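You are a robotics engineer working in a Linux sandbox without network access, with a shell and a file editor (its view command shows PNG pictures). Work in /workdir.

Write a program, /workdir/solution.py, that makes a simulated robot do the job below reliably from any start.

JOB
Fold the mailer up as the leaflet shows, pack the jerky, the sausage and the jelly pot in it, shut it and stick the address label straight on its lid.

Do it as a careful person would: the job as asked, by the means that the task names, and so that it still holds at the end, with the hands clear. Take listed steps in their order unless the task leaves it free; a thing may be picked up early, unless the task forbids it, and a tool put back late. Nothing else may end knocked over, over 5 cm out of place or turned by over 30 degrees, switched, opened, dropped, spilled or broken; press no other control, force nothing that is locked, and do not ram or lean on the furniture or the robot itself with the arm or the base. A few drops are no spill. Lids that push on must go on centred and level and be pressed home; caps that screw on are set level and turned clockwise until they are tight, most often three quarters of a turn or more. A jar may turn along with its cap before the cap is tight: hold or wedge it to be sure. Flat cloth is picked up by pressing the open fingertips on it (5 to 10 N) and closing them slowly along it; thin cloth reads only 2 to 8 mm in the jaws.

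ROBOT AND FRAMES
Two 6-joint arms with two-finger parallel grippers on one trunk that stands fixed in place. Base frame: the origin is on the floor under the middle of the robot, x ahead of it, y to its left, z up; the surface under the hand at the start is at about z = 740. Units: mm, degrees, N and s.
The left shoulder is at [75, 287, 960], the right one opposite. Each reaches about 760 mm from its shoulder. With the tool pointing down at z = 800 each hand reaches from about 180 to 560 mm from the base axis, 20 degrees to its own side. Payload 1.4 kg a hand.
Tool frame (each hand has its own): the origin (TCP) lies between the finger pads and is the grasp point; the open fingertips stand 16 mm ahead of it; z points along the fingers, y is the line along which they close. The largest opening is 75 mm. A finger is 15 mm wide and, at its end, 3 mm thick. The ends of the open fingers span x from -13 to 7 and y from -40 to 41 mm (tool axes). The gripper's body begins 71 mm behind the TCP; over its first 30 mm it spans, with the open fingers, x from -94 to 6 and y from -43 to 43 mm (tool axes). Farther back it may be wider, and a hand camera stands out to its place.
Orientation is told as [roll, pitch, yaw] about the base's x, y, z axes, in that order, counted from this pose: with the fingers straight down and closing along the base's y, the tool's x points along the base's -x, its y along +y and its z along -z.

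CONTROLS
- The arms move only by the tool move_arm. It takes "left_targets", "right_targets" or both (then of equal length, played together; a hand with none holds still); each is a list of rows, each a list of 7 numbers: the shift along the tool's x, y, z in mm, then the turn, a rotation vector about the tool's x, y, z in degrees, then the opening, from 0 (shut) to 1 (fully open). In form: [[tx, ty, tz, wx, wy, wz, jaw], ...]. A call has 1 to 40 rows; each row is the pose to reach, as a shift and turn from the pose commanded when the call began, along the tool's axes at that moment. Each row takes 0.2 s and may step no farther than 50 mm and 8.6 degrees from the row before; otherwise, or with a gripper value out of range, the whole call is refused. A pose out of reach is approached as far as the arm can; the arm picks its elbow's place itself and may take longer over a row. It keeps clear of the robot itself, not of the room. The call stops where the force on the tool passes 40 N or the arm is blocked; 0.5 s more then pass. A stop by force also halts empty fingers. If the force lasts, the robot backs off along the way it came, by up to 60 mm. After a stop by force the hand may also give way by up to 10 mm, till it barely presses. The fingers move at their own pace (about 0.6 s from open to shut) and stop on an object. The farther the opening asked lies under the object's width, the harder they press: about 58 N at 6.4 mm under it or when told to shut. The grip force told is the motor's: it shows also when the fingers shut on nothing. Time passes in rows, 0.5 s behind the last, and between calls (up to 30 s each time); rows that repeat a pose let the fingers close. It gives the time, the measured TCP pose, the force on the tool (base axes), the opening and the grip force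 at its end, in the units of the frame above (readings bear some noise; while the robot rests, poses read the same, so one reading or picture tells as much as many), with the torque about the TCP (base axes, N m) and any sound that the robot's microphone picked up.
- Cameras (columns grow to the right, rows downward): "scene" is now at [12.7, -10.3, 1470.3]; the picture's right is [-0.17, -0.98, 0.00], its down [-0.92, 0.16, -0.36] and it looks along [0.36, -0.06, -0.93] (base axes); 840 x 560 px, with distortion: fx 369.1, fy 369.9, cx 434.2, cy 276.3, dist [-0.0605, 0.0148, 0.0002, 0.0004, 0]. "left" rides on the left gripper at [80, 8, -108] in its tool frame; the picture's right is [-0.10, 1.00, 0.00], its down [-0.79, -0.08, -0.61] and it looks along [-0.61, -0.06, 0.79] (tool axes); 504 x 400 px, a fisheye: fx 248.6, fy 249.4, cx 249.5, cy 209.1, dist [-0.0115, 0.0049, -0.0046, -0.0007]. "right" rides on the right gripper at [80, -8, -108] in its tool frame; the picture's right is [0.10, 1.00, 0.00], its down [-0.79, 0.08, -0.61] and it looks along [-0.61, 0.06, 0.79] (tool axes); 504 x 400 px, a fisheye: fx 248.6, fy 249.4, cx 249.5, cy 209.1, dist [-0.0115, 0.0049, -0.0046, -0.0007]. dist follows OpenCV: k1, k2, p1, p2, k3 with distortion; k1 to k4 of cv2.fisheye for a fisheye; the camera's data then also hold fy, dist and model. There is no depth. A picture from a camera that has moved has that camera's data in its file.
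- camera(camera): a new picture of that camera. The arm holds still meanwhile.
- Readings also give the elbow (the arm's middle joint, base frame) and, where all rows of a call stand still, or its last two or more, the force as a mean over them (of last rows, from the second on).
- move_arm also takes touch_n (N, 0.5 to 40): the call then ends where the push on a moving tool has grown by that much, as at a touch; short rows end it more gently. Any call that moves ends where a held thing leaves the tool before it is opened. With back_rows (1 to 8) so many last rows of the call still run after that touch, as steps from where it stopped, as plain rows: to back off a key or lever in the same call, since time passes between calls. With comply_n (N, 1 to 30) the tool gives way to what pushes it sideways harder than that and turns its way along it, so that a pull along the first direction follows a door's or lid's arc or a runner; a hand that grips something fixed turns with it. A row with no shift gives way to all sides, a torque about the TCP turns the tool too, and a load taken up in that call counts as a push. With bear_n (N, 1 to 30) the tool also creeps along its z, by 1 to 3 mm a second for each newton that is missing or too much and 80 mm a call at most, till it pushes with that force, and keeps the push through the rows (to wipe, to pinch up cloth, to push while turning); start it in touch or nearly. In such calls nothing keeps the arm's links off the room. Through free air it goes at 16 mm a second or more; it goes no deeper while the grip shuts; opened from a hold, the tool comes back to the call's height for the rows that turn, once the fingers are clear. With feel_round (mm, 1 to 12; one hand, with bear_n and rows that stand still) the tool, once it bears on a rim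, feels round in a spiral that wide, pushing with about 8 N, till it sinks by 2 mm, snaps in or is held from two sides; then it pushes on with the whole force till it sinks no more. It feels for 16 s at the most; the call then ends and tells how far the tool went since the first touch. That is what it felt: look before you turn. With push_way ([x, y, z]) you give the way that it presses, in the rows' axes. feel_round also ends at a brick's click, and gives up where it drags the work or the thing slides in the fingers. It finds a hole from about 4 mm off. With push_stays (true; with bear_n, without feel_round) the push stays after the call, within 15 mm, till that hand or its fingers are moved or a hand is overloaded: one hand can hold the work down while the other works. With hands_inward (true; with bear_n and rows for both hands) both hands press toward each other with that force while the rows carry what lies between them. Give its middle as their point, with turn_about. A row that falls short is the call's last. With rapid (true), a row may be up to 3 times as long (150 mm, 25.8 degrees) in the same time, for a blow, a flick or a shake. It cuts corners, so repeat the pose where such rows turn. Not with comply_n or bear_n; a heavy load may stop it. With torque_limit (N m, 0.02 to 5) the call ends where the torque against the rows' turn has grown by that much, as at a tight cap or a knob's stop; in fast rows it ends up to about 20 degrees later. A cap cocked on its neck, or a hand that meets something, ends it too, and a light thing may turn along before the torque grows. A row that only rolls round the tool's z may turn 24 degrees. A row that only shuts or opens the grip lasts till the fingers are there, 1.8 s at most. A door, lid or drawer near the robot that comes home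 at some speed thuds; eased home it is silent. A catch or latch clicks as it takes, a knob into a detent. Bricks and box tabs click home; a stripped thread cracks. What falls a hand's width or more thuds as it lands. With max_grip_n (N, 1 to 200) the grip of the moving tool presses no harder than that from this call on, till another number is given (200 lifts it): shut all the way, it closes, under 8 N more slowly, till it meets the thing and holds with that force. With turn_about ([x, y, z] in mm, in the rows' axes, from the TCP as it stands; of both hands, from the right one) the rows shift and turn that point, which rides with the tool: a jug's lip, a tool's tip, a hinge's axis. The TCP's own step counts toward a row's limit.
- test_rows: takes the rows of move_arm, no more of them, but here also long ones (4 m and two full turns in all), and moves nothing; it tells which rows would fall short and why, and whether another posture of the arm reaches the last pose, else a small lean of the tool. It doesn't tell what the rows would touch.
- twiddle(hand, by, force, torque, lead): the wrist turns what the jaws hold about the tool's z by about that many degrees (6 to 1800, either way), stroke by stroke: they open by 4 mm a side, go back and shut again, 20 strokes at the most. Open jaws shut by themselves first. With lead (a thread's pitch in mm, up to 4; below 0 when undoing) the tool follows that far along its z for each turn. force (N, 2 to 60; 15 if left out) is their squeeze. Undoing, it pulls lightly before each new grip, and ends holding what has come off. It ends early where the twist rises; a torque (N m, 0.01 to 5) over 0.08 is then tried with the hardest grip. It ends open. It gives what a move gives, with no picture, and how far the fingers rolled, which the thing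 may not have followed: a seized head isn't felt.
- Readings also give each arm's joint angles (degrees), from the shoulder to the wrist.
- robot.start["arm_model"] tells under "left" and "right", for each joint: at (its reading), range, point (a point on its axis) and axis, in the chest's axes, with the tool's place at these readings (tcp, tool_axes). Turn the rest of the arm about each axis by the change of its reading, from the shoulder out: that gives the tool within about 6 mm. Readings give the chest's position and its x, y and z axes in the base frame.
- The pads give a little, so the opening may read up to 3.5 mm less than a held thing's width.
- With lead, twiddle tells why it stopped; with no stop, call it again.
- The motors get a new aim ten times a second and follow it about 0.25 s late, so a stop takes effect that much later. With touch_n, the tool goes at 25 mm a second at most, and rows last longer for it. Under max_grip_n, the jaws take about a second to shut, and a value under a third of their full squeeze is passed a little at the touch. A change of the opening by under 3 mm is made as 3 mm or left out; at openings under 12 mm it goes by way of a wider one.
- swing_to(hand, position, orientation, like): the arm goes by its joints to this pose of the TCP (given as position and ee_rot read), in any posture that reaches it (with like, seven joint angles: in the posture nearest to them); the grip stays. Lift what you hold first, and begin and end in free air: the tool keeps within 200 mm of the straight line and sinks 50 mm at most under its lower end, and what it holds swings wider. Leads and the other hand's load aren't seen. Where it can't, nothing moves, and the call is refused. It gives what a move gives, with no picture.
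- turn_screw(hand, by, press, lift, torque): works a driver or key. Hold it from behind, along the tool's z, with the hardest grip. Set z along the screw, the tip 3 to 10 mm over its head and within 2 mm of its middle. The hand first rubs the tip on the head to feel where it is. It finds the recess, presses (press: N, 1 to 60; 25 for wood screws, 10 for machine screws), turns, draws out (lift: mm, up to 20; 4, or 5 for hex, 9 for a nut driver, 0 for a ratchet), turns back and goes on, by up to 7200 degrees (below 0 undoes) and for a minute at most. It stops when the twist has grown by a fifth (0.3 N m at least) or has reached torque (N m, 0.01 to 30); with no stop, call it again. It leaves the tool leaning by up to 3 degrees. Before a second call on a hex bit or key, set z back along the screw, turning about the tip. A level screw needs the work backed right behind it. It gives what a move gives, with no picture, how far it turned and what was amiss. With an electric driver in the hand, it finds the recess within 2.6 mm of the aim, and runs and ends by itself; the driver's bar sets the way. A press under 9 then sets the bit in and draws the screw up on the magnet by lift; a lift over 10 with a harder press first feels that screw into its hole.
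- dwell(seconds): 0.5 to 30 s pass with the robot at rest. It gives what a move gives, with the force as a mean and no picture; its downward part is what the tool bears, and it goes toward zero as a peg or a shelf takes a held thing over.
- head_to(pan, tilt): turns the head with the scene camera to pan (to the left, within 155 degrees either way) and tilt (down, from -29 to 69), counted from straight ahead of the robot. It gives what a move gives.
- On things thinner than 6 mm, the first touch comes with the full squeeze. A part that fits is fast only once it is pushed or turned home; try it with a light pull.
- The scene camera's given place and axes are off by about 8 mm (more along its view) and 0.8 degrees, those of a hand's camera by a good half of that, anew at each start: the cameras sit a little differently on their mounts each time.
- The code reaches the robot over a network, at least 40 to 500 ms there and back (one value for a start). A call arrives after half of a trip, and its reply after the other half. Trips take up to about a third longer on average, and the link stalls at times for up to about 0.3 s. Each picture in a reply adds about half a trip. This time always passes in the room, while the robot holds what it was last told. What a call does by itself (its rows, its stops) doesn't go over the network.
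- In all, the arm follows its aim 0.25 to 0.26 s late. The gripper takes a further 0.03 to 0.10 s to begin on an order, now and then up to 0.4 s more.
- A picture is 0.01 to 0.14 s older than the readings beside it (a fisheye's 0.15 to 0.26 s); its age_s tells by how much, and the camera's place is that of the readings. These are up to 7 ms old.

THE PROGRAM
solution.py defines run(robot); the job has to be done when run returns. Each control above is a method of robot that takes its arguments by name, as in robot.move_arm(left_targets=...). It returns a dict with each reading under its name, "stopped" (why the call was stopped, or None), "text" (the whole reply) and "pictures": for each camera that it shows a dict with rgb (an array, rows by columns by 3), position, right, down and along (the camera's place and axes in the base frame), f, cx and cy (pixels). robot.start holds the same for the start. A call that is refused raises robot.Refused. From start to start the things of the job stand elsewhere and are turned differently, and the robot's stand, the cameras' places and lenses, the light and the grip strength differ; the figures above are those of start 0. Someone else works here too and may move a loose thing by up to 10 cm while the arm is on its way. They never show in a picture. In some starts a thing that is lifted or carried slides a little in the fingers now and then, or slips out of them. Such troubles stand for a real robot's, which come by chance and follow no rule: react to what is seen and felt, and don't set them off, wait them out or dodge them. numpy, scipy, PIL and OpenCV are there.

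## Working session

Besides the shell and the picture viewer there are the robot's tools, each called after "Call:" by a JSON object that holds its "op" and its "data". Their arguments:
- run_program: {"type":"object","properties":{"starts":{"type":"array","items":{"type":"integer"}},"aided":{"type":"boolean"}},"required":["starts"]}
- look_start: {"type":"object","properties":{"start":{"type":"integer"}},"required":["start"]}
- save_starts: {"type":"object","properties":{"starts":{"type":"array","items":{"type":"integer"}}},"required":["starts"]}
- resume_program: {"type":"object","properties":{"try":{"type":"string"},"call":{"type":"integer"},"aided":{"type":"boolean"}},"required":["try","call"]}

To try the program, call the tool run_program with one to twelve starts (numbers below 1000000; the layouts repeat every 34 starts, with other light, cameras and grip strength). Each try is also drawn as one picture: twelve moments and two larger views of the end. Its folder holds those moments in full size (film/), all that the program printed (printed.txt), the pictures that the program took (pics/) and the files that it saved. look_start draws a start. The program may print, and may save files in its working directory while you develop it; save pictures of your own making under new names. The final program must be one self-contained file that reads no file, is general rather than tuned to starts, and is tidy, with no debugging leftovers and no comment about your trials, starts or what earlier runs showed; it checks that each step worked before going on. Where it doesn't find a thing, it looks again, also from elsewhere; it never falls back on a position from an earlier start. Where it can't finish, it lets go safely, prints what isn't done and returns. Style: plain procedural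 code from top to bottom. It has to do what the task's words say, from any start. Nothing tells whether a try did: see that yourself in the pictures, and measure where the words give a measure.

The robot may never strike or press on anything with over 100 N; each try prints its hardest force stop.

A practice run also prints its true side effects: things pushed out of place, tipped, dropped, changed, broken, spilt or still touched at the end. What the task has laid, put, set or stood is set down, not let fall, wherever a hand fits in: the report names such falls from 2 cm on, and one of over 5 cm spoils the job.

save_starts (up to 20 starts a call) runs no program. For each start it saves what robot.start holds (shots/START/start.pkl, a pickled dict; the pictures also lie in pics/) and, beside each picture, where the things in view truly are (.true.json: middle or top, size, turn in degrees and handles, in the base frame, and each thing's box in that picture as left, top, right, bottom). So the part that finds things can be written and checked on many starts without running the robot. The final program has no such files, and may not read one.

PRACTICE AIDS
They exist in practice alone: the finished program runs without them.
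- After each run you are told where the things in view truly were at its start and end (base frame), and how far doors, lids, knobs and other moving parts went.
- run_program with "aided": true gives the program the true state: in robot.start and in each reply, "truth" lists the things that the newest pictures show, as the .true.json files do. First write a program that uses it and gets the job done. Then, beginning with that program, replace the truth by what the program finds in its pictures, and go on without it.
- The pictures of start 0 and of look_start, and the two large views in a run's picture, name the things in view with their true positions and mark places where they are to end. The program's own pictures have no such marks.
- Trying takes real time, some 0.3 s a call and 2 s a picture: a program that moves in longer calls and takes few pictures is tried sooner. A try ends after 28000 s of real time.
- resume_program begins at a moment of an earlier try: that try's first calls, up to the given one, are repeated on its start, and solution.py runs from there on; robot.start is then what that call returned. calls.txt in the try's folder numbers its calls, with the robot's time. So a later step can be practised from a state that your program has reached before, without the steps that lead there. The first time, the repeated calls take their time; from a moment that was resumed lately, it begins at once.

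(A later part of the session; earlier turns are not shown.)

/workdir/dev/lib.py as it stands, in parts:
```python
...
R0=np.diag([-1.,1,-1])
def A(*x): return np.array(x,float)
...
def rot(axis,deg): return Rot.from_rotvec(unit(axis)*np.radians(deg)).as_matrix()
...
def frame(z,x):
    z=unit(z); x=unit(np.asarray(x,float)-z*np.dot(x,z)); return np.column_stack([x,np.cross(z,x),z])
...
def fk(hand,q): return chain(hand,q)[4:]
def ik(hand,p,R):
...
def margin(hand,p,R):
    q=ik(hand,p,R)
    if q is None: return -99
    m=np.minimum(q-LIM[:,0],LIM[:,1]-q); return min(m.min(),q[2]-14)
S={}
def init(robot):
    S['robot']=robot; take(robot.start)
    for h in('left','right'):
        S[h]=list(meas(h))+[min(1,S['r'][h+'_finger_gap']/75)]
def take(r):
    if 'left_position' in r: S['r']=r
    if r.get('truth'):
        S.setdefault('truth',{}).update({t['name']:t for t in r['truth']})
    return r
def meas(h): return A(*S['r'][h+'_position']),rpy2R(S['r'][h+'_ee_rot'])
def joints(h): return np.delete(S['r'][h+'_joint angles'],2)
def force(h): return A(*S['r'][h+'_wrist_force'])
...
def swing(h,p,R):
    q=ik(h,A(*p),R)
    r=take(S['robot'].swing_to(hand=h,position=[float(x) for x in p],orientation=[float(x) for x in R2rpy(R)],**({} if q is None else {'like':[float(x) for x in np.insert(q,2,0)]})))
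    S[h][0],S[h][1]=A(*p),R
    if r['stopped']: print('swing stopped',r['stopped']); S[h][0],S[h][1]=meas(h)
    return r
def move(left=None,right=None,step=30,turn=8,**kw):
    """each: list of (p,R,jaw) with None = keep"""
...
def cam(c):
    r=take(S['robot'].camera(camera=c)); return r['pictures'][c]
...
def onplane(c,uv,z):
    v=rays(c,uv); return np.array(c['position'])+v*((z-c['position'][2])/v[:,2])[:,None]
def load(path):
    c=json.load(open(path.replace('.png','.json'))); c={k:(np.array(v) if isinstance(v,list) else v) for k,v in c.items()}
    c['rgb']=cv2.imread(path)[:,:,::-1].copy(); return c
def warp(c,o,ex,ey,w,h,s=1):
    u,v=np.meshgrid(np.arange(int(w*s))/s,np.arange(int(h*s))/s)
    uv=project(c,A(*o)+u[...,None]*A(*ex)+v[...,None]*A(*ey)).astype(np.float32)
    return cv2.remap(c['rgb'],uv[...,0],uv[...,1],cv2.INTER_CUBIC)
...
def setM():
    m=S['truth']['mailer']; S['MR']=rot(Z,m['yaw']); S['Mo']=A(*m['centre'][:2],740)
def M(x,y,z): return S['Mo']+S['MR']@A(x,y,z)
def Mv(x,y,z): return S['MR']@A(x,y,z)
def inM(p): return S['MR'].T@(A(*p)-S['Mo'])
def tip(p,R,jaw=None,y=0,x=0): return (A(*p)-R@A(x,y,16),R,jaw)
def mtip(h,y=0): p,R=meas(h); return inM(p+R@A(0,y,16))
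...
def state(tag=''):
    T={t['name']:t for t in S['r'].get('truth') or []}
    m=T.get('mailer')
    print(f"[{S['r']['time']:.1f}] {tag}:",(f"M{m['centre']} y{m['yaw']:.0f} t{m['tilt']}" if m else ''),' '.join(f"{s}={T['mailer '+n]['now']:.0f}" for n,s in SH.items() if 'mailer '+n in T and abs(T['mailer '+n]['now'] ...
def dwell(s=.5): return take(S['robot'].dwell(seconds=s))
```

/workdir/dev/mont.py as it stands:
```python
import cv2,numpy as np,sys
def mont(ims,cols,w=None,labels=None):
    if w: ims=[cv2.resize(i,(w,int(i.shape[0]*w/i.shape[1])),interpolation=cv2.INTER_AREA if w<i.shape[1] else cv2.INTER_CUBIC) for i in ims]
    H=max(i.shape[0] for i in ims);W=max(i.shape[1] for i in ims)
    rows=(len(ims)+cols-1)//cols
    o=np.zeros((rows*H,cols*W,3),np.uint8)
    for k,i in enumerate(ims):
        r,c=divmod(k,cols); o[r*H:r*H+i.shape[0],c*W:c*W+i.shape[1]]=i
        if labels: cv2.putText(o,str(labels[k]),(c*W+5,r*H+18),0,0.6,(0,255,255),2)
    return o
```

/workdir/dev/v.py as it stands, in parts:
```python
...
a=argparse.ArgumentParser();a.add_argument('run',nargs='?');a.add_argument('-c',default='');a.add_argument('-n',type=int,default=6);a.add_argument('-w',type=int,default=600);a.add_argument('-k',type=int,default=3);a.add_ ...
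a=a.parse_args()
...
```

Call:
{"op": "run_program", "data": {"starts": [22], "aided": true}}

```text
start 22: the program ran to its end; ended at 88 s after 71 calls; force stops 0; side effects: parcel box is still touched; picture: runs/010_start22/film.png
truly, at the start (base frame, mm): mailer middle [369.0, -66.0, 741.0], turned -97.0 degrees; jerky middle [688.0, 123.0, 750.0], turned 118.0 degrees; mailer inside top [373.0, -67.0, 743.0], turned -97.0 degrees; sausage middle [394.0, 423.0, 758.0], turned -101.0 degrees; jelly pot middle [535.0, 221.0, 759.0], turned 132.0 degrees; address label middle [440.0, -423.0, 815.0], turned -92.0 degrees; mailer front wall middle [274.0, -55.0, 741.0], turned to 0.0 degrees (shut 90.0, open 0.0); mailer right front ear middle [260.0, -180.0, 741.0], turned to -0.0 degrees (shut 90.0, open 0.0); mailer right outer wall middle [353.0, -201.0, 741.0], turned to 0.0 degrees (shut 90.0, open 0.0); mailer right wall top middle [349.0, -239.0, 741.0], turned to 0.0 degrees (shut 90.0, open 0.0); mailer back wall middle [464.0, -78.0, 741.0], turned to -0.0 degrees (shut 90.0, open 0.0); mailer left front ear middle [290.0, 69.0, 741.0], turned to -0.0 degrees (shut 90.0, open 0.0); mailer right back ear middle [448.0, -202.0, 741.0], turned to 0.0 degrees (shut 90.0, open 0.0); mailer left outer wall middle [385.0, 68.0, 741.0], turned to 0.0 degrees (shut 90.0, open 0.0); mailer left inner wall middle [394.0, 143.0, 741.0], turned to 0.0 degrees (shut 90.0, open 0.0); mailer right inner wall middle [344.0, -276.0, 741.0], turned to 0.0 degrees (shut 90.0, open 0.0)
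truly, at the end (base frame, mm): mailer middle [371.0, -61.0, 741.0], turned -97.0 degrees; jerky middle [688.0, 123.0, 750.0], turned 118.0 degrees; mailer inside top [375.0, -62.0, 743.0], turned -97.0 degrees; sausage middle [394.0, 423.0, 758.0], turned -101.0 degrees; jelly pot middle [535.0, 221.0, 759.0], turned 132.0 degrees; address label middle [440.0, -423.0, 815.0], turned -92.0 degrees; mailer right outer wall middle [355.0, -196.0, 742.0], turned to 0.0 degrees (shut 90.0, open 0.0); mailer right back ear middle [451.0, -197.0, 742.0], turned to 0.0 degrees (shut 90.0, open 0.0); mailer left inner wall middle [396.0, 148.0, 742.0], turned to 0.0 degrees (shut 90.0, open 0.0); mailer back wall middle [467.0, -73.0, 741.0], turned to 0.0 degrees (shut 90.0, open 0.0); mailer right wall top middle [351.0, -233.0, 742.0], turned to -0.0 degrees (shut 90.0, open 0.0); mailer left wall top middle [392.0, 111.0, 742.0], turned to -0.0 degrees (shut 90.0, open 0.0); mailer right front ear middle [262.0, -174.0, 742.0], turned to 0.0 degrees (shut 90.0, open 0.0); mailer front wall middle [276.0, -50.0, 742.0], turned to 0.0 degrees (shut 90.0, open 0.0); mailer left outer wall middle [387.0, 73.0, 742.0], turned to 0.0 degrees (shut 90.0, open 0.0); mailer right inner wall middle [346.0, -270.0, 742.0], turned to -0.0 degrees (shut 90.0, open 0.0)
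truly, parts that move: mailer front wall turns from 90 (shut) to 0 (open) degrees: 0 at the start, 0 to 0 on the way, 0 at the end; mailer right front ear turns from 90 (shut) to 0 (open) degrees: -0 at the start, -0 to -0 on the way, 0 at the end; mailer right outer wall turns from 90 (shut) to 0 (open) degrees: 0 at the start, 0 to 0 on the way, 0 at the end; mailer right wall top turns from 90 (shut) to 0 (open) degrees: 0 at the start, 0 to 0 on the way, -0 at the end; mailer back wall turns from 90 (shut) to 0 (open) degrees: -0 at the start, -0 to -0 on the way, 0 at the end; mailer left front ear turns from 90 (shut) to 0 (open) degrees: -0 at the start, -0 to -0 on the way, 0 at the end; mailer right back ear turns from 90 (shut) to 0 (open) degrees: 0 at the start, 0 to 0 on the way, 0 at the end; mailer left outer wall turns from 90 (shut) to 0 (open) degrees: 0 at the start, 0 to 5.1 on the way, 0 at the end
== 0 pad 8 49.433742582960576
[-260.2    1.8    2.6] [-246.6    0.7    3.9] [-3.5  3.1  2.1]
   2 [-242.2   -0.2    4.7] 0.0 -0.0 0.0
   7 [-242.4   -0.5    5.2] 0.0 -0.0 0.0
   14 [-240.    -1.9    9.6] 0.0 -0.0 0.0
   25 [-236.3   -1.6   20.5] 0.0 -0.0 0.0
[16.8] : M[371.0, -63.0, 741.0] y-97 t0 
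== 15 pad 8 52.222619295482474
[-262.2    1.6    1.2] [-247.8    1.2    1.6] [-0.4  1.5  3.6]
   2 [-243.9    0.3    2.8] 0.0 -0.0 0.0
   7 [-241.9   -0.8    4.2] 0.0 -0.0 0.0
   14 [-240.    -1.7   10.1] 0.0 -0.0 0.0
   25 [-237.8   -1.8   21. ] 0.0 -0.0 0.0
[26.6] : M[371.0, -62.0, 741.0] y-97 t0 
== 55 pad 8 34.55044506851764
[-261.9    0.4    4.6] [-248.8    5.     5.3] [1.8 5.6 3.5]
   2 [-246.1    4.     5.7] 0.0 -0.0 0.0
   7 [-245.9    2.5    6.5] 0.0 -0.0 0.0
   14 [-240.7    1.7    9.8] -0.0 -0.0 0.0
   25 [-234.8    0.3   20.3] 0.0 -0.0 0.0
[36.5] : M[371.0, -62.0, 741.0] y-97 t0 
== 65 pad 12 26.305092613727695
[-261.2   -1.7    4.6] [-246.4    5.7    5.8] [-2.6  5.1  6.7]
   2 [-246.7    5.5    6.2] 0.0 0.0 0.0
   7 [-246.5    3.     6.4] 0.0 0.0 0.0
   14 [-245.8    4.2    7.6] 0.0 -0.0 -0.0
   25 [-245.     4.3   17.1] 0.6 2.9 2.9
[46.6] : M[371.0, -62.0, 741.0] y-97 t0 Lt=1 Li=1
== 0 edge 8 25.943547402101288
[-269.3    1.8    1.7] [-250.8    1.8    3.2] [-1.3  1.8  2.6]
   2 [-250.8    1.8    3.6] 0.5 0.9 1.0
   7 [-250.6    1.4    4.1] 0.5 0.9 1.0
   14 [-250.1    0.8    9.5] 2.5 0.9 1.0
   25 [-249.     1.1   20.9] 5.1 3.0 2.6
[57.0] : M[371.0, -62.0, 741.0] y-97 t0 Lt=1 Li=1
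== 25 edge 8 38.61152277209611
[-267.8    2.4    4.7] [-257.1    7.3    5.4] [1.1 8.  8.5]
   2 [-252.     6.4    5.7] 0.0 0.7 0.9
   7 [-251.9    6.2    6.2] 0.0 0.7 0.9
   14 [-244.8    1.1    8. ] 0.0 -0.0 0.0
   25 [-241.4   -0.4   18.7] 0.0 -0.0 0.0
[66.8] : M[371.0, -62.0, 741.0] y-97 t0 
== 30 slope 8 29.011819273269566
[-268.2    2.4    4.4] [-265.     2.3    4.4] [ 0.3  6.5 10.8]
   2 [-249.9    3.5    6.5] 0.0 -0.0 0.0
   7 [-248.2    2.6    6.1] 0.0 -0.0 0.0
   14 [-245.8   -1.1    6.4] 0.0 -0.0 0.0
   25 [-243.    -0.8   18.4] 0.0 -0.0 0.0
[77.5] : M[371.0, -61.0, 741.0] y-97 t0 
== -15 pad 8 43.58666380357556
[-261.9    2.     7.2] [-250.9    0.5    8.6] [-6.2  7.5  6.3]
   2 [-250.8    0.6    9.2] 0.0 -0.0 0.0
   7 [-249.9    0.1    9.8] 0.0 -0.0 0.0
   14 [-240.8   -1.2   11.1] 0.0 -0.0 0.0
   25 [-236.3   -1.2   21.2] 0.0 -0.0 0.0
[88.0] : M[371.0, -61.0, 741.0] y-97 t0
```

```bash
cd /workdir
cat >> dev/lib.py <<'E'
def ang(n):
    for t in S['r'].get('truth') or []:
        if t['name']=='mailer '+n: return t['now']
def cs(a): return np.cos(np.radians(a)),np.sin(np.radians(a))
E
cat > solution.py <<'E'
import sys; sys.path.insert(0,'/workdir/dev')
from lib import *
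def run(robot):
    init(robot)
    swing('right',[300,-400,1000],R0)
    swing('left',[300,400,1000],R0)
    take(robot.head_to(pan=0,tilt=62))
    cam('scene'); setM()
    Rr=frame(Mv(-.6,0,-1),Mv(1,0,0)); print(margin('right',*tip(M(70,45,0),Rr)[:2]))
    Rr=frame(Mv(-.6,0,-1),Mv(.3,-1,0)); print(margin('right',*tip(M(70,45,0),Rr)[:2]))
    swing('right',*tip(M(70,45,60),Rr)[:2]); move(right=[tip(M(70,45,20),Rr,0),tip(M(70,45,-30),Rr,0)])
    Rl=frame(-Z,Mv(-.5,1,0)); T=lambda y,z:tip(M(-60,y,z),Rl,0,x=7); print(margin('left',*T(-140,0)[:2]))
    swing('left',*T(-140,70)[:2]); move(left=[T(-140,15),T(-140,-3)]); print(mtip('left'))
    move(left=T(-120,-2),step=5); print(mtip('left'),force('left'))
    def arc(a0,a1,r=60): return [T(-61.5-r*cs(a)[0],r*cs(a)[1]-2) for a in np.arange(a0,a1+.1,5)]
    move(left=arc(0,45),step=6); state('45')
    move(left=T(-150,45)); state('rel')
    cam('scene'); state()
    for top in (70,90,110,130,150,170):
        a0=max(ang('front wall') or 0,20)-15
        P=lambda a,r=50:T(-61.5-r*cs(a)[0]-2*cs(a)[1],r*cs(a)[1]-2*cs(a)[0]+1)
        move(left=[P(a0-5,85),P(a0-5,55)]+[P(a,55) for a in np.arange(a0,top+.1,5)],step=15); state(f'held {top}'); print('    ',force('left'),mtip('left'))
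        move(left=[P(a,55) for a in np.arange(top,20,-10)]+[P(20,90)],step=15); state('rel')
        dwell(5); state('later')
    cam('scene'); cam('left')
E
```

```text
(no output)
```

Call:
{"op": "run_program", "data": {"starts": [17], "aided": true}}

```text
start 17: the program ran to its end; ended at 110 s after 32 calls; force stops 0; side effects: parcel box is still touched; picture: runs/011_start17/film.png
truly, at the start (base frame, mm): mailer middle [416.0, -15.0, 741.0], turned -80.0 degrees; jerky middle [565.0, 290.0, 750.0], turned 145.0 degrees; mailer inside top [420.0, -14.0, 743.0], turned -80.0 degrees; sausage middle [371.0, 314.0, 758.0], turned -15.0 degrees; jelly pot middle [398.0, 399.0, 759.0], turned -57.0 degrees; address label middle [595.0, -261.0, 815.0], turned -126.0 degrees; mailer left inner wall middle [381.0, 193.0, 741.0], turned to 0.0 degrees (shut 90.0, open 0.0); mailer left wall top middle [387.0, 156.0, 741.0], turned to 0.0 degrees (shut 90.0, open 0.0); mailer left outer wall middle [393.0, 119.0, 741.0], turned to 0.0 degrees (shut 90.0, open 0.0); mailer left front ear middle [302.0, 93.0, 741.0], turned to -0.0 degrees (shut 90.0, open 0.0); mailer left back ear middle [488.0, 124.0, 741.0], turned to 0.0 degrees (shut 90.0, open 0.0); mailer front wall middle [322.0, -31.0, 741.0], turned to 0.0 degrees (shut 90.0, open 0.0); mailer right inner wall middle [451.0, -222.0, 741.0], turned to 0.0 degrees (shut 90.0, open 0.0); mailer right front ear middle [343.0, -154.0, 741.0], turned to -0.0 degrees (shut 90.0, open 0.0); mailer left lid wing middle [585.0, 131.0, 741.0], turned to 0.0 degrees (shut 90.0, open 0.0); mailer right wall top middle [445.0, -186.0, 741.0], turned to 0.0 degrees (shut 90.0, open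 0.0)
truly, at the end (base frame, mm): mailer middle [416.0, -14.0, 741.0], turned -80.0 degrees; jerky middle [565.0, 290.0, 750.0], turned 145.0 degrees; mailer inside top [420.0, -13.0, 743.0], turned -80.0 degrees; sausage middle [371.0, 314.0, 758.0], turned -15.0 degrees; jelly pot middle [398.0, 399.0, 759.0], turned -57.0 degrees; address label middle [595.0, -261.0, 815.0], turned -126.0 degrees; mailer right back ear middle [530.0, -121.0, 741.0], turned to 0.0 degrees (shut 90.0, open 0.0); mailer right outer wall middle [439.0, -147.0, 741.0], turned to 0.0 degrees (shut 90.0, open 0.0); mailer back wall middle [511.0, 2.0, 741.0], turned to 0.0 degrees (shut 90.0, open 0.0); mailer right wall top middle [445.0, -185.0, 742.0], turned to -0.0 degrees (shut 90.0, open 0.0); mailer front wall middle [322.0, -30.0, 742.0], turned to -0.0 degrees (shut 90.0, open 0.0); mailer right inner wall middle [451.0, -221.0, 742.0], turned to -0.0 degrees (shut 90.0, open 0.0); mailer left front ear middle [302.0, 94.0, 742.0], turned to -0.0 degrees (shut 90.0, open 0.0); mailer right lid wing middle [624.0, -95.0, 741.0], turned to 0.0 degrees (shut 90.0, open 0.0); mailer right front ear middle [344.0, -153.0, 741.0], turned to 0.0 degrees (shut 90.0, open 0.0); mailer lid middle [604.0, 18.0, 741.0], turned to -0.0 degrees (shut 90.0, open 0.0)
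truly, parts that move: mailer left inner wall turns from 90 (shut) to 0 (open) degrees: 0 at the start, 0 to 0 on the way, 0 at the end; mailer left wall top turns from 90 (shut) to 0 (open) degrees: 0 at the start, 0 to 0 on the way, 0 at the end; mailer left outer wall turns from 90 (shut) to 0 (open) degrees: 0 at the start, 0 to 0 on the way, -0 at the end; mailer left front ear turns from 90 (shut) to 0 (open) degrees: -0 at the start, -0 to -0 on the way, -0 at the end; mailer left back ear turns from 90 (shut) to 0 (open) degrees: 0 at the start, 0 to 0 on the way, 0 at the end; mailer front wall turns from 90 (shut) to 0 (open) degrees: 0 at the start, 0 to 0 on the way, -0 at the end; mailer right inner wall turns from 90 (shut) to 0 (open) degrees: 0 at the start, 0 to 0 on the way, -0 at the end; mailer right front ear turns from 90 (shut) to 0 (open) degrees: -0 at the start, -0 to -0 on the way, 0 at the end
41.66475862247559
40.33313192840063
36.33626426236523
   * left hand out of reach, approached as far as the arm can row 1 (row 1: the arm would meet the robot's body; short by 13.0 mm and 0.0 degrees)
[ -56.6 -147.2   56.2]
[ -57.4 -127.2   56.1] [-5.2  6.2  0.1]
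[14.5] 45: M[416.0, -15.0, 741.0] y-80 t0 
[15.6] rel: M[416.0, -15.0, 741.0] y-80 t0 
[15.6] : M[416.0, -15.0, 741.0] y-80 t0 
[20.6] held 70: M[416.0, -14.0, 741.0] y-80 t0 
     [-2.   2.7 -0.1] [-57.5 -89.9 109.4]
[22.9] rel: M[416.0, -14.0, 741.0] y-80 t0 
[28.6] later: M[416.0, -14.0, 741.0] y-80 t0 
[33.9] held 90: M[416.0, -14.0, 741.0] y-80 t0 
     [ 2.1 -3.8 -1.5] [-57.  -70.6 114.5]
[36.6] rel: M[416.0, -14.0, 741.0] y-80 t0 
[42.4] later: M[416.0, -14.0, 741.0] y-80 t0 
[48.5] held 110: M[416.0, -14.0, 741.0] y-80 t0 
     [-1.6  1.1  0.1] [-58.4 -52.3 112.3]
[51.5] rel: M[416.0, -14.0, 741.0] y-80 t0 
[57.2] later: M[416.0, -14.0, 741.0] y-80 t0 
[64.2] held 130: M[416.0, -14.0, 741.0] y-80 t0 
     [-3.5  3.6  0.9] [-59.1 -35.7 103.7]
[67.7] rel: M[416.0, -14.0, 741.0] y-80 t0 
[73.6] later: M[416.0, -14.0, 741.0] y-80 t0 
[81.3] held 150: M[416.0, -14.0, 741.0] y-80 t0 
     [-0.3 -0.8  2.1] [-57.  -22.9  89.9]
[85.2] rel: M[416.0, -14.0, 741.0] y-80 t0 
[91.1] later: M[416.0, -14.0, 741.0] y-80 t0 
[99.6] held 170: M[416.0, -14.0, 741.0] y-80 t0 
     [ 0.8 -1.8  2.4] [-55.  -14.8  73.2]
[103.9] rel: M[416.0, -14.0, 741.0] y-80 t0 
[109.6] later: M[416.0, -14.0, 741.0] y-80 t0
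```

```bash
cd /workdir; cat > dev/t2.py <<'E'
import sys;sys.path.insert(0,'/workdir/dev')
from lib import *
c=load('/workdir/shots/0/pics/000_scene.png')
for z in (820,840,860,880):
    print(z,onplane(c,[[146,530],[696,417],[153,360],[667,313]],z)[:,:2].ravel(), onplane(c,[[430,447]],z)[0])
from mont import mont
ims=[]
for i in (0,18,24):
    c=load(f'/workdir/shots/{i}/pics/000_scene.png'); im=warp(c,[300,500,860],-Y,-X,1000,400,1)[:,:,::-1].copy()
    im=(255*(im/255.)**.6).astype(np.uint8)
    for k in range(0,400,50): cv2.line(im,(0,k),(1000,k),(0,160,0),1)
    ims.append(im)
cv2.imwrite('/workdir/dev/a.png',mont(ims,1))
E
python3 dev/t2.py
```

```text
820 [ -77.3  461.3  -67.8 -447.1  190.2  471.   113.9 -467.7] [-29.4   4.1 820. ]
840 [ -74.5  446.8  -65.3 -433.7  184.8  456.2  110.7 -453.6] [-28.1   3.6 840. ]
860 [ -71.8  432.3  -62.9 -420.3  179.3  441.4  107.6 -439.6] [-26.8   3.2 860. ]
880 [ -69.   417.8  -60.4 -406.8  173.8  426.6  104.5 -425.5] [-25.5   2.7 880. ]
```

View /workdir/dev/a.png

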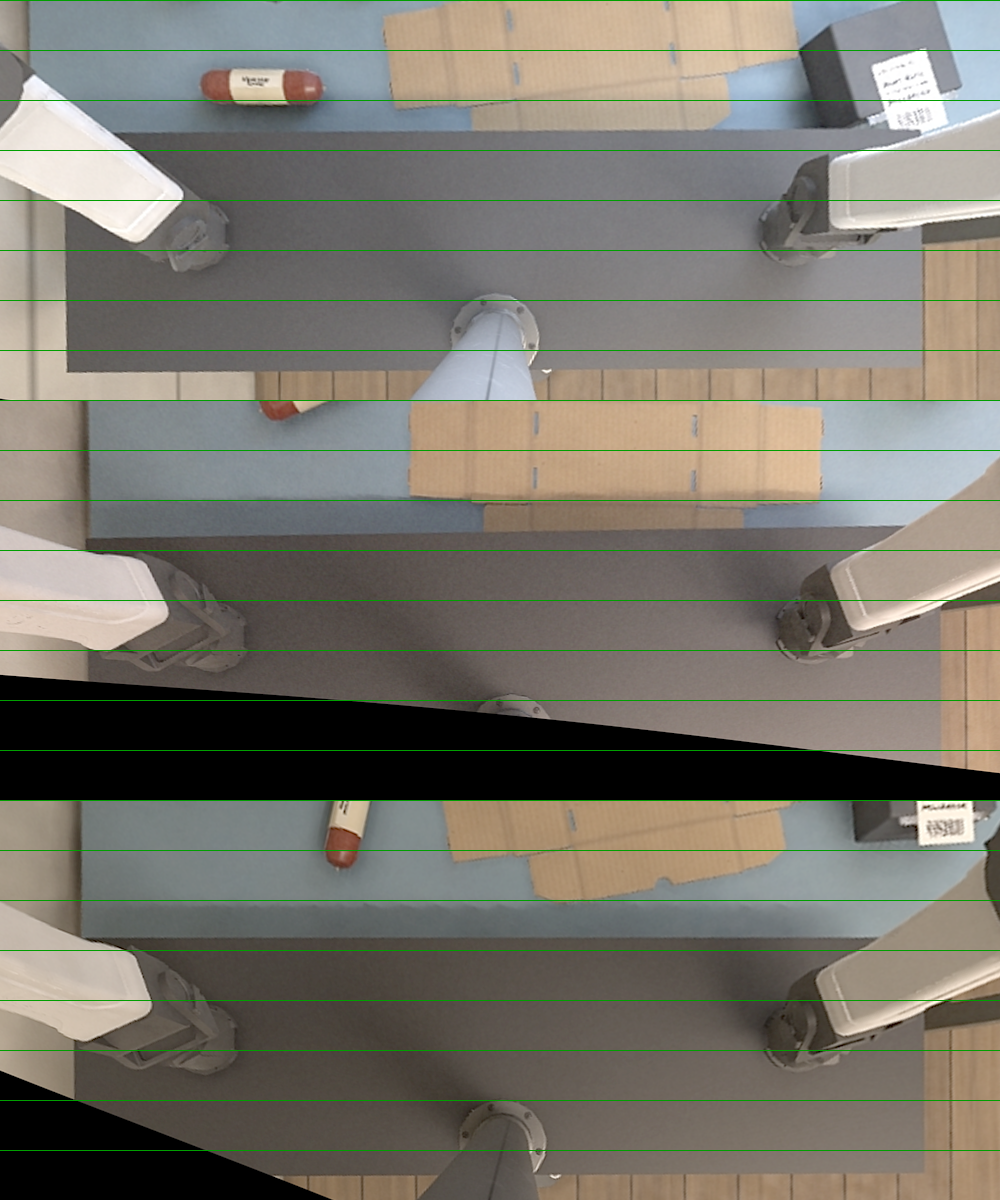

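```bash
cd /workdir
python3 - <<'E'
s=open('/workdir/dev/lib.py').read()
s=s.replace("""        if r['stopped']:
            print('   stopped:',r['stopped'])""","""        if r['stopped'] or any('out of reach' in k for k in r):
            print('   stopped:',r['stopped'])
            if not r['stopped'] and not S.get('tolerant'): raise RuntimeError('short')""")
open('/workdir/dev/lib.py','w').write(s)
s=open('/workdir/solution.py').read()
s=s.replace("""    Rr=frame(Mv(-.6,0,-1),Mv(1,0,0)); print(margin('right',*tip(M(70,45,0),Rr)[:2]))
    Rr=frame(Mv(-.6,0,-1),Mv(.3,-1,0)); print(margin('right',*tip(M(70,45,0),Rr)[:2]))
    swing('right',*tip(M(70,45,60),Rr)[:2]); move(right=[tip(M(70,45,20),Rr,0),tip(M(70,45,-30),Rr,0)])
    Rl=frame(-Z,Mv(-.5,1,0)); T=lambda y,z:tip(M(-60,y,z),Rl,0,x=7)""","""    Rr=frame(Mv(-.2,-.6,-1),Mv(1,0,0)); print(margin('right',*tip(M(40,50,0),Rr)[:2]))
    swing('right',*tip(M(40,50,60),Rr)[:2]); move(right=[tip(M(40,50,20),Rr,0),tip(M(40,50,-30),Rr,0)])
    Rl=frame(-Z,Mv(0,1,0)); T=lambda y,z:tip(M(-50,y,z),Rl,0,x=7)""")
open('/workdir/solution.py','w').write(s)
E
```

```text
(no output)
```

Call:
{"op": "run_program", "data": {"starts": [4], "aided": true}}

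```text
start 4: the program crashed; ended at 46 s after 19 calls; force stops 0; side effects: parcel box is still touched; picture: runs/012_start4/film.png
truly, at the start (base frame, mm): mailer middle [367.0, 103.0, 741.0], turned -165.0 degrees; jerky middle [301.0, 339.0, 750.0], turned 35.0 degrees; mailer inside top [368.0, 99.0, 743.0], turned -165.0 degrees; sausage middle [457.0, 437.0, 758.0], turned 39.0 degrees; jelly pot middle [333.0, 439.0, 759.0], turned 72.0 degrees; address label middle [386.0, -324.0, 815.0], turned -109.0 degrees; label feeder middle [425.0, -337.0, 777.0], turned -109.0 degrees; mailer front wall middle [343.0, 195.0, 741.0], turned to 0.0 degrees (shut 90.0, open 0.0); mailer left front ear middle [465.0, 226.0, 741.0], turned to -0.0 degrees (shut 90.0, open 0.0); mailer right front ear middle [223.0, 163.0, 741.0], turned to -0.0 degrees (shut 90.0, open 0.0); mailer tuck flap middle [438.0, -169.0, 741.0], turned to -0.0 degrees (shut 90.0, open 0.0); mailer right lid wing middle [304.0, -111.0, 741.0], turned to 0.0 degrees (shut 90.0, open 0.0); mailer left outer wall middle [499.0, 137.0, 741.0], turned to 0.0 degrees (shut 90.0, open 0.0); mailer right outer wall middle [236.0, 69.0, 741.0], turned to -0.0 degrees (shut 90.0, open 0.0); mailer left wall top middle [535.0, 146.0, 741.0], turned to 0.0 degrees (shut 90.0, open 0.0); mailer right wall top middle [200.0, 59.0, 741.0], turned to -0.0 degrees (shut 90.0, open 0.0)
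truly, at the end (base frame, mm): mailer middle [373.0, 111.0, 741.0], turned -167.0 degrees; jerky middle [301.0, 339.0, 750.0], turned 35.0 degrees; mailer inside top [374.0, 107.0, 743.0], turned -167.0 degrees; sausage middle [457.0, 437.0, 758.0], turned 39.0 degrees; jelly pot middle [333.0, 439.0, 759.0], turned 72.0 degrees; address label middle [386.0, -324.0, 815.0], turned -109.0 degrees; mailer back wall middle [395.0, 17.0, 742.0], turned to 0.0 degrees (shut 90.0, open 0.0); mailer front wall middle [351.0, 204.0, 742.0], turned to 1.0 degrees (shut 90.0, open 0.0); mailer right back ear middle [273.0, -10.0, 742.0], turned to 0.0 degrees (shut 90.0, open 0.0); mailer right outer wall middle [241.0, 80.0, 742.0], turned to 0.0 degrees (shut 90.0, open 0.0); mailer left front ear middle [473.0, 232.0, 742.0], turned to 0.0 degrees (shut 90.0, open 0.0); mailer left outer wall middle [505.0, 142.0, 742.0], turned to 0.0 degrees (shut 90.0, open 0.0); mailer lid middle [416.0, -75.0, 742.0], turned to -0.0 degrees (shut 90.0, open 0.0); mailer right wall top middle [204.0, 71.0, 742.0], turned to -0.0 degrees (shut 90.0, open 0.0); mailer right lid wing middle [304.0, -101.0, 742.0], turned to 0.0 degrees (shut 90.0, open 0.0); mailer left wall top middle [541.0, 151.0, 742.0], turned to -0.0 degrees (shut 90.0, open 0.0)
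truly, parts that move: mailer front wall turns from 90 (shut) to 0 (open) degrees: 0 at the start, 0 to 1.2 on the way, 1 at the end; mailer left front ear turns from 90 (shut) to 0 (open) degrees: -0 at the start, -0 to -0 on the way, 0 at the end; mailer right front ear turns from 90 (shut) to 0 (open) degrees: -0 at the start, -0 to -0 on the way, 0 at the end; mailer tuck flap turns from 90 (shut) to 0 (open) degrees: -0 at the start, -0 to -0 on the way, -0 at the end; mailer right lid wing turns from 90 (shut) to 0 (open) degrees: 0 at the start, 0 to 0 on the way, 0 at the end; mailer left outer wall turns from 90 (shut) to 0 (open) degrees: 0 at the start, 0 to 0 on the way, 0 at the end; mailer right outer wall turns from 90 (shut) to 0 (open) degrees: -0 at the start, -0 to -0 on the way, 0 at the end; mailer left wall top turns from 90 (shut) to 0 (open) degrees: 0 at the start, 0 to 0 on the way, -0 at the end
64.62917648410027
13.081071704305842
[ -52.2 -147.2    1.5]
[ -49.  -141.2   -1.8] [-3.3  4.9  1.2]
[13.2] 45: M[371.0, 111.0, 741.0] y-166 t0 F=1
[14.3] rel: M[371.0, 111.0, 741.0] y-166 t0 F=1
[14.3] : M[371.0, 111.0, 741.0] y-166 t0 F=1
[19.1] held 70: M[372.0, 111.0, 741.0] y-166 t0 F=1
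     [-1.6  1.1 -2.4] [-49.3 -92.8  49.8]
[21.3] rel: M[372.0, 111.0, 741.0] y-166 t0 F=1
[26.9] later: M[372.0, 111.0, 741.0] y-166 t0 F=1
[32.2] held 90: M[372.0, 111.0, 741.0] y-166 t0 F=1
     [-1.8  0.9  0. ] [-51.6 -73.1  56.2]
[34.8] rel: M[372.0, 111.0, 741.0] y-167 t0 F=1
[40.4] later: M[372.0, 111.0, 741.0] y-167 t0 F=1
   * left hand out of reach, approached as far as the arm can row 25 (row 25: joint 6 at its end (1 is at the shoulder); short by 7.0 mm and 0.0 degrees)
   stopped: None
Traceback (most recent call last):
  File "solution.py", line 21, in run
    move(left=[P(a0-5,85),P(a0-5,55)]+[P(a,55) for a in np.arange(a0,top+.1,5)],step=15); state(f'held {top}'); print('    ',force('left'),mtip('left'))
    ~~~~^^^^^^^^^^^^^^^^^^^^^^^^^^^^^^^^^^^^^^^^^^^^^^^^^^^^^^^^^^^^^^^^^^^^^^^^^^^^^^^^
  File "/workdir/dev/lib.py", line 89, in move
    if not r['stopped'] and not S.get('tolerant'): raise RuntimeError('short')
                                                   ^^^^^^^^^^^^^^^^^^^^^^^^^^^
RuntimeError: short
```

```bash
cd /workdir; cat >> dev/lib.py <<'E'
def jac(h,q):
    p,R=fk(h,q); J=np.zeros((6,6))
    for i in range(6):
        d=np.zeros(6);d[i]=.01;p2,R2=fk(h,q+d)
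        J[:3,i]=(p2-p)/1000/np.radians(.01); J[3:,i]=Rot.from_matrix(R2@R.T).as_rotvec()/np.radians(.01)
    return J
def jrep(h):
    q=joints(h); qc=ik(h,S[h][0],S[h][1]); w=np.r_[force(h),S['r'][h+'_moment']]
    with open('jlog.txt','a') as f: print(h,*qc,*q,*w,file=f)
    return qc-q,jac(h,q).T@w
E
cat > solution.py <<'E'
import sys; sys.path.insert(0,'/workdir/dev')
from lib import *
def run(robot):
    init(robot)
    swing('left',[300,400,1000],R0)
    cam('scene')
    for p,z,x in [([330,-200,0],[0,0,-1],[-1,0,0]),([250,-450,0],[.3,.5,-1],[-1,0,0]),([520,-190,0],[.5,.5,-1],[-1,0,0])]:
        R=frame(z,x); p=A(*p)+[0,0,740]
        swing('right',*tip(p+[0,0,150],R)[:2]); move(right=tip(p+[0,0,10],R,0))
        for d in [(0,0,0),(0,0,-15),(0,0,-30),(0,0,-45),(15,0,-45),(-15,0,-45),(0,15,-45),(0,-15,-45),(0,0,-45),(0,0,-20),(0,0,10)]:
            move(right=[tip(p+d,R,0)]*3,step=10); a,b=jrep('right'); 
        move(right=tip(p+[0,0,150],R,0))
E
```

```text
(no output)
```

Call:
{"op": "run_program", "data": {"starts": [31], "aided": true}}

```text
start 31: the program ran to its end; ended at 73 s after 44 calls; force stops 6, the hardest at 48 N; side effects: none; picture: runs/013_start31/film.png
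truly, at the start (base frame, mm): mailer middle [457.0, 99.0, 741.0], turned -110.0 degrees; jerky middle [498.0, 506.0, 750.0], turned 81.0 degrees; mailer inside top [461.0, 98.0, 743.0], turned -110.0 degrees; sausage middle [473.0, 377.0, 758.0], turned 160.0 degrees; jelly pot middle [412.0, 509.0, 759.0], turned -9.0 degrees; address label middle [421.0, -286.0, 815.0], turned -117.0 degrees; label feeder middle [457.0, -304.0, 777.0], turned -117.0 degrees; mailer right inner wall middle [387.0, -99.0, 741.0], turned to 0.0 degrees (shut 90.0, open 0.0); mailer right wall top middle [399.0, -64.0, 741.0], turned to 0.0 degrees (shut 90.0, open 0.0); mailer right outer wall middle [412.0, -28.0, 741.0], turned to 0.0 degrees (shut 90.0, open 0.0); mailer right back ear middle [505.0, -50.0, 741.0], turned to 0.0 degrees (shut 90.0, open 0.0); mailer right front ear middle [326.0, 13.0, 741.0], turned to -0.0 degrees (shut 90.0, open 0.0)
truly, at the end (base frame, mm): mailer middle [457.0, 99.0, 741.0], turned -110.0 degrees; jerky middle [498.0, 506.0, 750.0], turned 81.0 degrees; mailer inside top [461.0, 98.0, 743.0], turned -110.0 degrees; sausage middle [473.0, 377.0, 758.0], turned 160.0 degrees; jelly pot middle [412.0, 509.0, 759.0], turned -9.0 degrees; address label middle [421.0, -286.0, 815.0], turned -117.0 degrees; label feeder middle [457.0, -304.0, 777.0], turned -117.0 degrees; mailer right back ear middle [505.0, -50.0, 741.0], turned to 0.0 degrees (shut 90.0, open 0.0); mailer right lid wing middle [599.0, -73.0, 741.0], turned to 0.0 degrees (shut 90.0, open 0.0); mailer right inner wall middle [387.0, -99.0, 741.0], turned to 0.0 degrees (shut 90.0, open 0.0); mailer right wall top middle [399.0, -64.0, 741.0], turned to 0.0 degrees (shut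 90.0, open 0.0); mailer right outer wall middle [412.0, -28.0, 741.0], turned to 0.0 degrees (shut 90.0, open 0.0); mailer lid middle [637.0, 36.0, 741.0], turned to -0.0 degrees (shut 90.0, open 0.0); mailer back wall middle [548.0, 67.0, 741.0], turned to -0.0 degrees (shut 90.0, open 0.0); mailer left front ear middle [410.0, 249.0, 741.0], turned to -0.0 degrees (shut 90.0, open 0.0); mailer right front ear middle [326.0, 13.0, 741.0], turned to -0.0 degrees (shut 90.0, open 0.0)
truly, parts that move: mailer right inner wall turns from 90 (shut) to 0 (open) degrees: 0 at the start, 0 to 0 on the way, 0 at the end; mailer right wall top turns from 90 (shut) to 0 (open) degrees: 0 at the start, 0 to 0 on the way, 0 at the end; mailer right outer wall turns from 90 (shut) to 0 (open) degrees: 0 at the start, 0 to 0 on the way, 0 at the end; mailer right back ear turns from 90 (shut) to 0 (open) degrees: 0 at the start, 0 to 0 on the way, 0 at the end; mailer right front ear turns from 90 (shut) to 0 (open) degrees: -0 at the start, -0 to -0 on the way, -0 at the end; mailer left front ear turns from 90 (shut) to 0 (open) degrees: -0 at the start, -0 to -0 on the way, -0 at the end; mailer left inner wall turns from 90 (shut) to 0 (open) degrees: 0 at the start, 0 to 0 on the way, 0 at the end; mailer left wall top turns from 90 (shut) to 0 (open) degrees: 0 at the start, 0 to 0 on the way, 0 at the end
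   * stops so far 1, the hardest at 41 N
   * stopped in row 4 (right hand) the force on the tool passed its limit at 41 N (the readings are from after the stop); the commanded pose is now the measured one
   stopped: stopped in row 4 (right hand): the force on the tool passed its limit at 41 N (the readings are from after the stop); the commanded pose is now the measured one
   * stops so far 2, the hardest at 42 N
   * stopped in row 7 (right hand) the force on the tool passed its limit at 42 N (the readings are from after the stop); the commanded pose is now the measured one
   stopped: stopped in row 7 (right hand): the force on the tool passed its limit at 42 N (the readings are from after the stop); the commanded pose is now the measured one
   * stops so far 3, the hardest at 48 N
   * stopped in row 8 (right hand) the force on the tool passed its limit at 48 N (the readings are from after the stop); the commanded pose is now the measured one
   stopped: stopped in row 8 (right hand): the force on the tool passed its limit at 48 N (the readings are from after the stop); the commanded pose is now the measured one
   * stops so far 4, the hardest at 48 N
   * stopped in row 7 (right hand) the force on the tool passed its limit at 42 N (the readings are from after the stop); the commanded pose is now the measured one
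   stopped: stopped in row 7 (right hand): the force on the tool passed its limit at 42 N (the readings are from after the stop); the commanded pose is now the measured one
   * stops so far 5, the hardest at 48 N
   * stopped in row 8 (right hand) the force on the tool passed its limit at 44 N (the readings are from after the stop); the commanded pose is now the measured one
   stopped: stopped in row 8 (right hand): the force on the tool passed its limit at 44 N (the readings are from after the stop); the commanded pose is now the measured one
   * stops so far 6, the hardest at 48 N
   * stopped in row 7 (right hand) the force on the tool passed its limit at 44 N (the readings are from after the stop); the commanded pose is now the measured one
   stopped: stopped in row 7 (right hand): the force on the tool passed its limit at 44 N (the readings are from after the stop); the commanded pose is now the measured one
   * stops so far 6, the hardest at 48 N
   * stops so far 6, the hardest at 48 N
   * stops so far 6, the hardest at 48 N
```

```bash
cd /workdir; cat > dev/t3.py <<'E'
import sys,glob;sys.path.insert(0,'/workdir/dev')
from lib import *
np.set_printoptions(precision=2)
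d=sorted(glob.glob('/workdir/runs/*'))[-1]
D=np.array([[float(x) for x in l.split()[1:]] for l in open(d+'/jlog.txt')])
dq=D[:,:6]-D[:,6:12]; tau=np.array([-jac('right',r[6:12]).T@r[12:] for r in D])
for i in range(len(D)): print(dq[i],tau[i],D[i,12:15])
for j in range(6):
    a=np.polyfit(np.radians(dq[:,j]),tau[:,j],1); print(j,a,np.std(tau[:,j]-np.polyval(a,np.radians(dq[:,j]))))
E
python3 dev/t3.py
```

```text
[-0.03  0.05  0.53 -0.38  0.1   0.07] [-0.18  0.2  -0.03 -0.15  0.12 -0.03] [-0.5  0.5  1.1]
[-0.03  2.22  0.81 -2.74  0.2   0.07] [-0.09  2.34  0.2  -1.09  0.08  0.06] [-2.7 -0.8 10.7]
[ 0.17  4.61  1.1  -5.71  0.3   0.17] [ 0.08  5.    0.6  -2.11  0.08  0.1 ] [-5.1 -2.2 22.2]
[ 0.07  6.39  2.08 -9.57  0.5   0.27] [ 0.37  7.65  2.16 -2.24  0.02  0.1 ] [-3.7 -2.7 30.9]
[ -0.09   6.41   1.15 -10.67   1.    -0.19] [-0.78  8.43  1.8  -2.05 -0.   -0.06] [-8.8 -0.2 31.3]
[ 0.89  6.24  3.09 -8.64  0.8   1.09] [ 1.04  9.09  4.77 -1.1  -0.1   0.19] [ 2.9 -3.1 33.6]
[  1.01   6.4    2.13 -10.33  -1.6    1.21] [ 1.13  8.13  2.98 -1.88 -0.45  0.23] [-1.  -4.5 31. ]
[-0.35  6.16  2.96 -9.62  3.6  -0.25] [-0.44  8.42  3.91 -1.3   0.77 -0.12] [-0.4  1.4 30.9]
[ 0.77  6.39  2.18 -9.57  1.8   0.77] [ 0.77  8.16  2.89 -1.91  0.02  0.17] [-1.9 -3.7 31.6]
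[ 0.27  2.51  1.7  -4.6   0.9   0.27] [ 0.17  4.65  3.26  0.15  0.17 -0.03] [ 3.3  0.6 14.7]
[ 0.07 -0.29  0.56  0.03  0.6   0.17] [ 0.22  0.48  1.02  0.56 -0.05  0.01] [2.5 0.1 0.1]
[-0.01  0.34  0.09 -0.21 -0.52 -0.07] [ 0.1   0.11  0.06 -0.01 -0.08  0.  ] [-0.3 -0.3  0.4]
[-0.01  0.48 -0.03 -0.13 -0.52 -0.07] [-0.05  0.18  0.25  0.07  0.05 -0.01] [ 0.6 -0.3  0.4]
[ 0.09  0.42 -0.06 -0.24 -0.52 -0.07] [-0.03 -0.26 -0.49 -0.28  0.   -0.07] [-0.6  0.8  0.1]
[-0.01  0.16 -0.2  -0.03 -0.52 -0.07] [ 0.05  0.13 -0.46 -0.46 -0.06 -0.08] [-1.1  0.6  2.1]
[ 0.08  0.29 -0.29  0.16 -0.54 -0.03] [ 0.24  0.07 -0.21 -0.21 -0.17  0.02] [-1.3 -0.4  1. ]
[ 0.06 -0.49  0.31 -0.2   0.17  0.06] [ 0.02 -0.39 -0.1   0.1  -0.03 -0.03] [ 0.1  0.1 -1.7]
[ 0.15 -0.46  0.03 -0.13 -0.08  0.31] [ 0.12  0.03  0.47  0.34 -0.15  0.09] [ 0.4 -1.2 -1.2]
[-0.03  0.05  0.04  0.02  0.24 -0.07] [-0.35 -0.37 -0.93 -0.56  0.18 -0.1 ] [-0.5  2.3  0.8]
[ 0.39 -0.44  0.3  -0.63 -0.12  0.53] [ 0.1  -0.05  0.64  0.49 -0.1   0.07] [ 1.  -1.4 -2. ]
[ 0.19 -0.45  0.28 -0.01 -0.02  0.33] [ 0.06  0.01  0.49  0.45 -0.07  0.13] [ 0.6 -1.  -1.5]
[ 0.19 -0.4  -0.14  0.15 -0.02  0.13] [ 0.01 -0.04  0.06  0.08 -0.03  0.02] [ 0.1 -0.2 -0.4]
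[-0.1   2.97  0.86 -2.92  0.2  -0.28] [-0.51  4.47  0.62 -0.87  0.46 -0.21] [-7.2 -0.1 13.7]
[ 0.    5.07  1.   -5.05  0.1  -1.08] [-0.82  6.08  0.5  -1.31  0.37 -0.27] [-11.4   0.3  18.8]
[ 0.    7.05  1.14 -7.37  0.6  -1.98] [-0.21  9.11  1.02 -1.79  0.34 -0.33] [-15.8  -1.7  27.8]
[-0.03  0.01 -0.02 -0.02  0.01  0.01] [ 0.3   1.34  0.91  0.19 -0.29 -0.04] [ 0.7 -0.2  3.1]
[ 0.01  0.03 -0.01  0.   -0.06 -0.02] [ 0.31  1.51  1.86  0.84 -0.21 -0.22] [3.9 0.7 2.1]
[ 0.01  0.05 -0.06  0.08 -0.03  0.04] [ 0.36  0.46  0.13 -0.07  0.06 -0.1 ] [-0.4 -0.8  1.4]
[ 0.    0.07 -0.02  0.04 -0.08 -0.02] [ 0.32  1.32  1.73  0.78 -0.29 -0.17] [3.7 0.6 1.8]
[ 0.05  0.01  0.06 -0.01  0.05  0.  ] [ 0.14  0.95  0.76  0.16 -0.01 -0.3 ] [1.  0.5 2.2]
[ 0.05 -0.05  0.02 -0.11  0.08  0.03] [ 0.46  0.6   0.95  0.42 -0.04 -0.11] [ 2.5 -0.4  0.7]
[  0.3    6.05   0.87 -11.6    2.    -4.08] [-0.28 10.06  1.81 -1.96  0.56 -1.04] [-13.9  -0.1  31. ]
[ 0.1   2.    0.53 -7.01  1.3  -2.28] [ 0.05  5.09  1.8  -0.37  0.04 -0.67] [-3.9  0.7 14.3]
0 [63.18 -0.06] 0.2859381639831265
1 [72.19  0.45] 0.8136908324714631
2 [69.61  0.23] 0.7065842322742057
3 [11.22  0.12] 0.4753697884415163
4 [10.75 -0.02] 0.17408488264744398
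5 [13.58 -0.05] 0.08446338828319097
```

```bash
cd /workdir
cat >> dev/lib.py <<'E'
KQ=A(80,80,80,10,10,10)
def lean(h,w,F,at=(0,0,16)):
    p,R=w[0],w[1]; q=ik(h,p,R)
    if q is None: raise RuntimeError(f'unreachable {p}')
    F=A(*F); tau=jac(h,q).T@np.r_[F,np.cross(R@A(*at)/1000,F)]
    return (*fk(h,q+np.degrees(tau/KQ)),w[2] if len(w)>2 else None)
def felt(h,at=(0,0,16)):
    """force the tip exerts, from joint deflections (weighted by friction)"""
    q=joints(h); qc=ik(h,S[h][0],S[h][1]); J=jac(h,q); r=meas(h)[1]@A(*at)/1000
    Jt=J[:3]+np.cross(J[3:].T,r).T; w=1/A(.7,1,1,.1,.1,.1)
    return np.linalg.lstsq(Jt.T*w[:,None],KQ*np.radians(qc-q)*w,rcond=None)[0]
E
cat > solution.py <<'E'
import sys; sys.path.insert(0,'/workdir/dev')
from lib import *
def run(robot):
    init(robot)
    swing('right',[300,-400,1000],R0)
    swing('left',[300,400,1000],R0)
    cam('scene'); setM()
    Rr=frame(Mv(-.2,-.6,-1),Mv(1,0,0))
    swing('right',*tip(M(40,50,60),Rr)[:2]); move(right=[tip(M(40,50,20),Rr,0),tip(M(40,50,4),Rr,0),lean('right',tip(M(40,50,4),Rr,0),[0,0,-15])],step=10); state(); setM(); print(mtip('right'),felt('right'),force('right'))
    for tilt,N in [(-8,2),(-8,5),(-3,3),(-15,4),(2,3)]:
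        Rl=rot(Mv(1,0,0),tilt)@frame(-Z,Mv(-.25,1,0)); T=lambda y,z:tip(M(-30,y,z),Rl,0,x=7)
        L=lambda y,z,fy,fz:lean('left',T(y,z),Mv(0,fy,fz))
        mt=lambda: inM(meas('left')[0]+meas('left')[1]@A(7,0,16))
        print('==',tilt,N,margin('left',*T(-140,0)[:2]),margin('left',*T(-10,50)[:2]))
        swing('left',*T(-145,70)[:2]); move(left=[T(-145,15),T(-145,3),L(-145,0,0,-3)],step=10); z0=mt()[2]; print(mt())
        move(left=L(-128,z0,1.5,-1),step=4); y0=mt()[1]; print(mt(),S['MR'].T@felt('left'))
        for a in (0,3,6,12,20,35):
            move(left=L(y0+68*(1-cs(a)[0]),z0+68*cs(a)[1],N*cs(a)[0],-N*cs(a)[1]*.5),step=3); print('  ',a,mt(),S['MR'].T@felt('left'),ang('front wall'))
        ok=ang('front wall')>15
        move(left=T(-150,45)); state('rel'); setM()
        if ok: break
    if not ok: return
    for top in (70,90,110,130,150,170):
        a0=max(ang('front wall') or 0,20)-15
        P=lambda a,r=50:T(-61.5-r*cs(a)[0]-2*cs(a)[1],r*cs(a)[1]-2*cs(a)[0]+1)
        move(left=[P(a0-5,85),P(a0-5,55)]+[P(a,55) for a in np.arange(a0,top+.1,5)],step=15); state(f'held {top}'); print('    ',S['MR'].T@felt('left'),mtip('left'))
        move(left=[P(a,55) for a in np.arange(top,20,-10)]+[P(20,90)],step=15); state('rel')
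        dwell(5); state('later')
    cam('scene'); cam('left')
E
```

```text
(no output)
```

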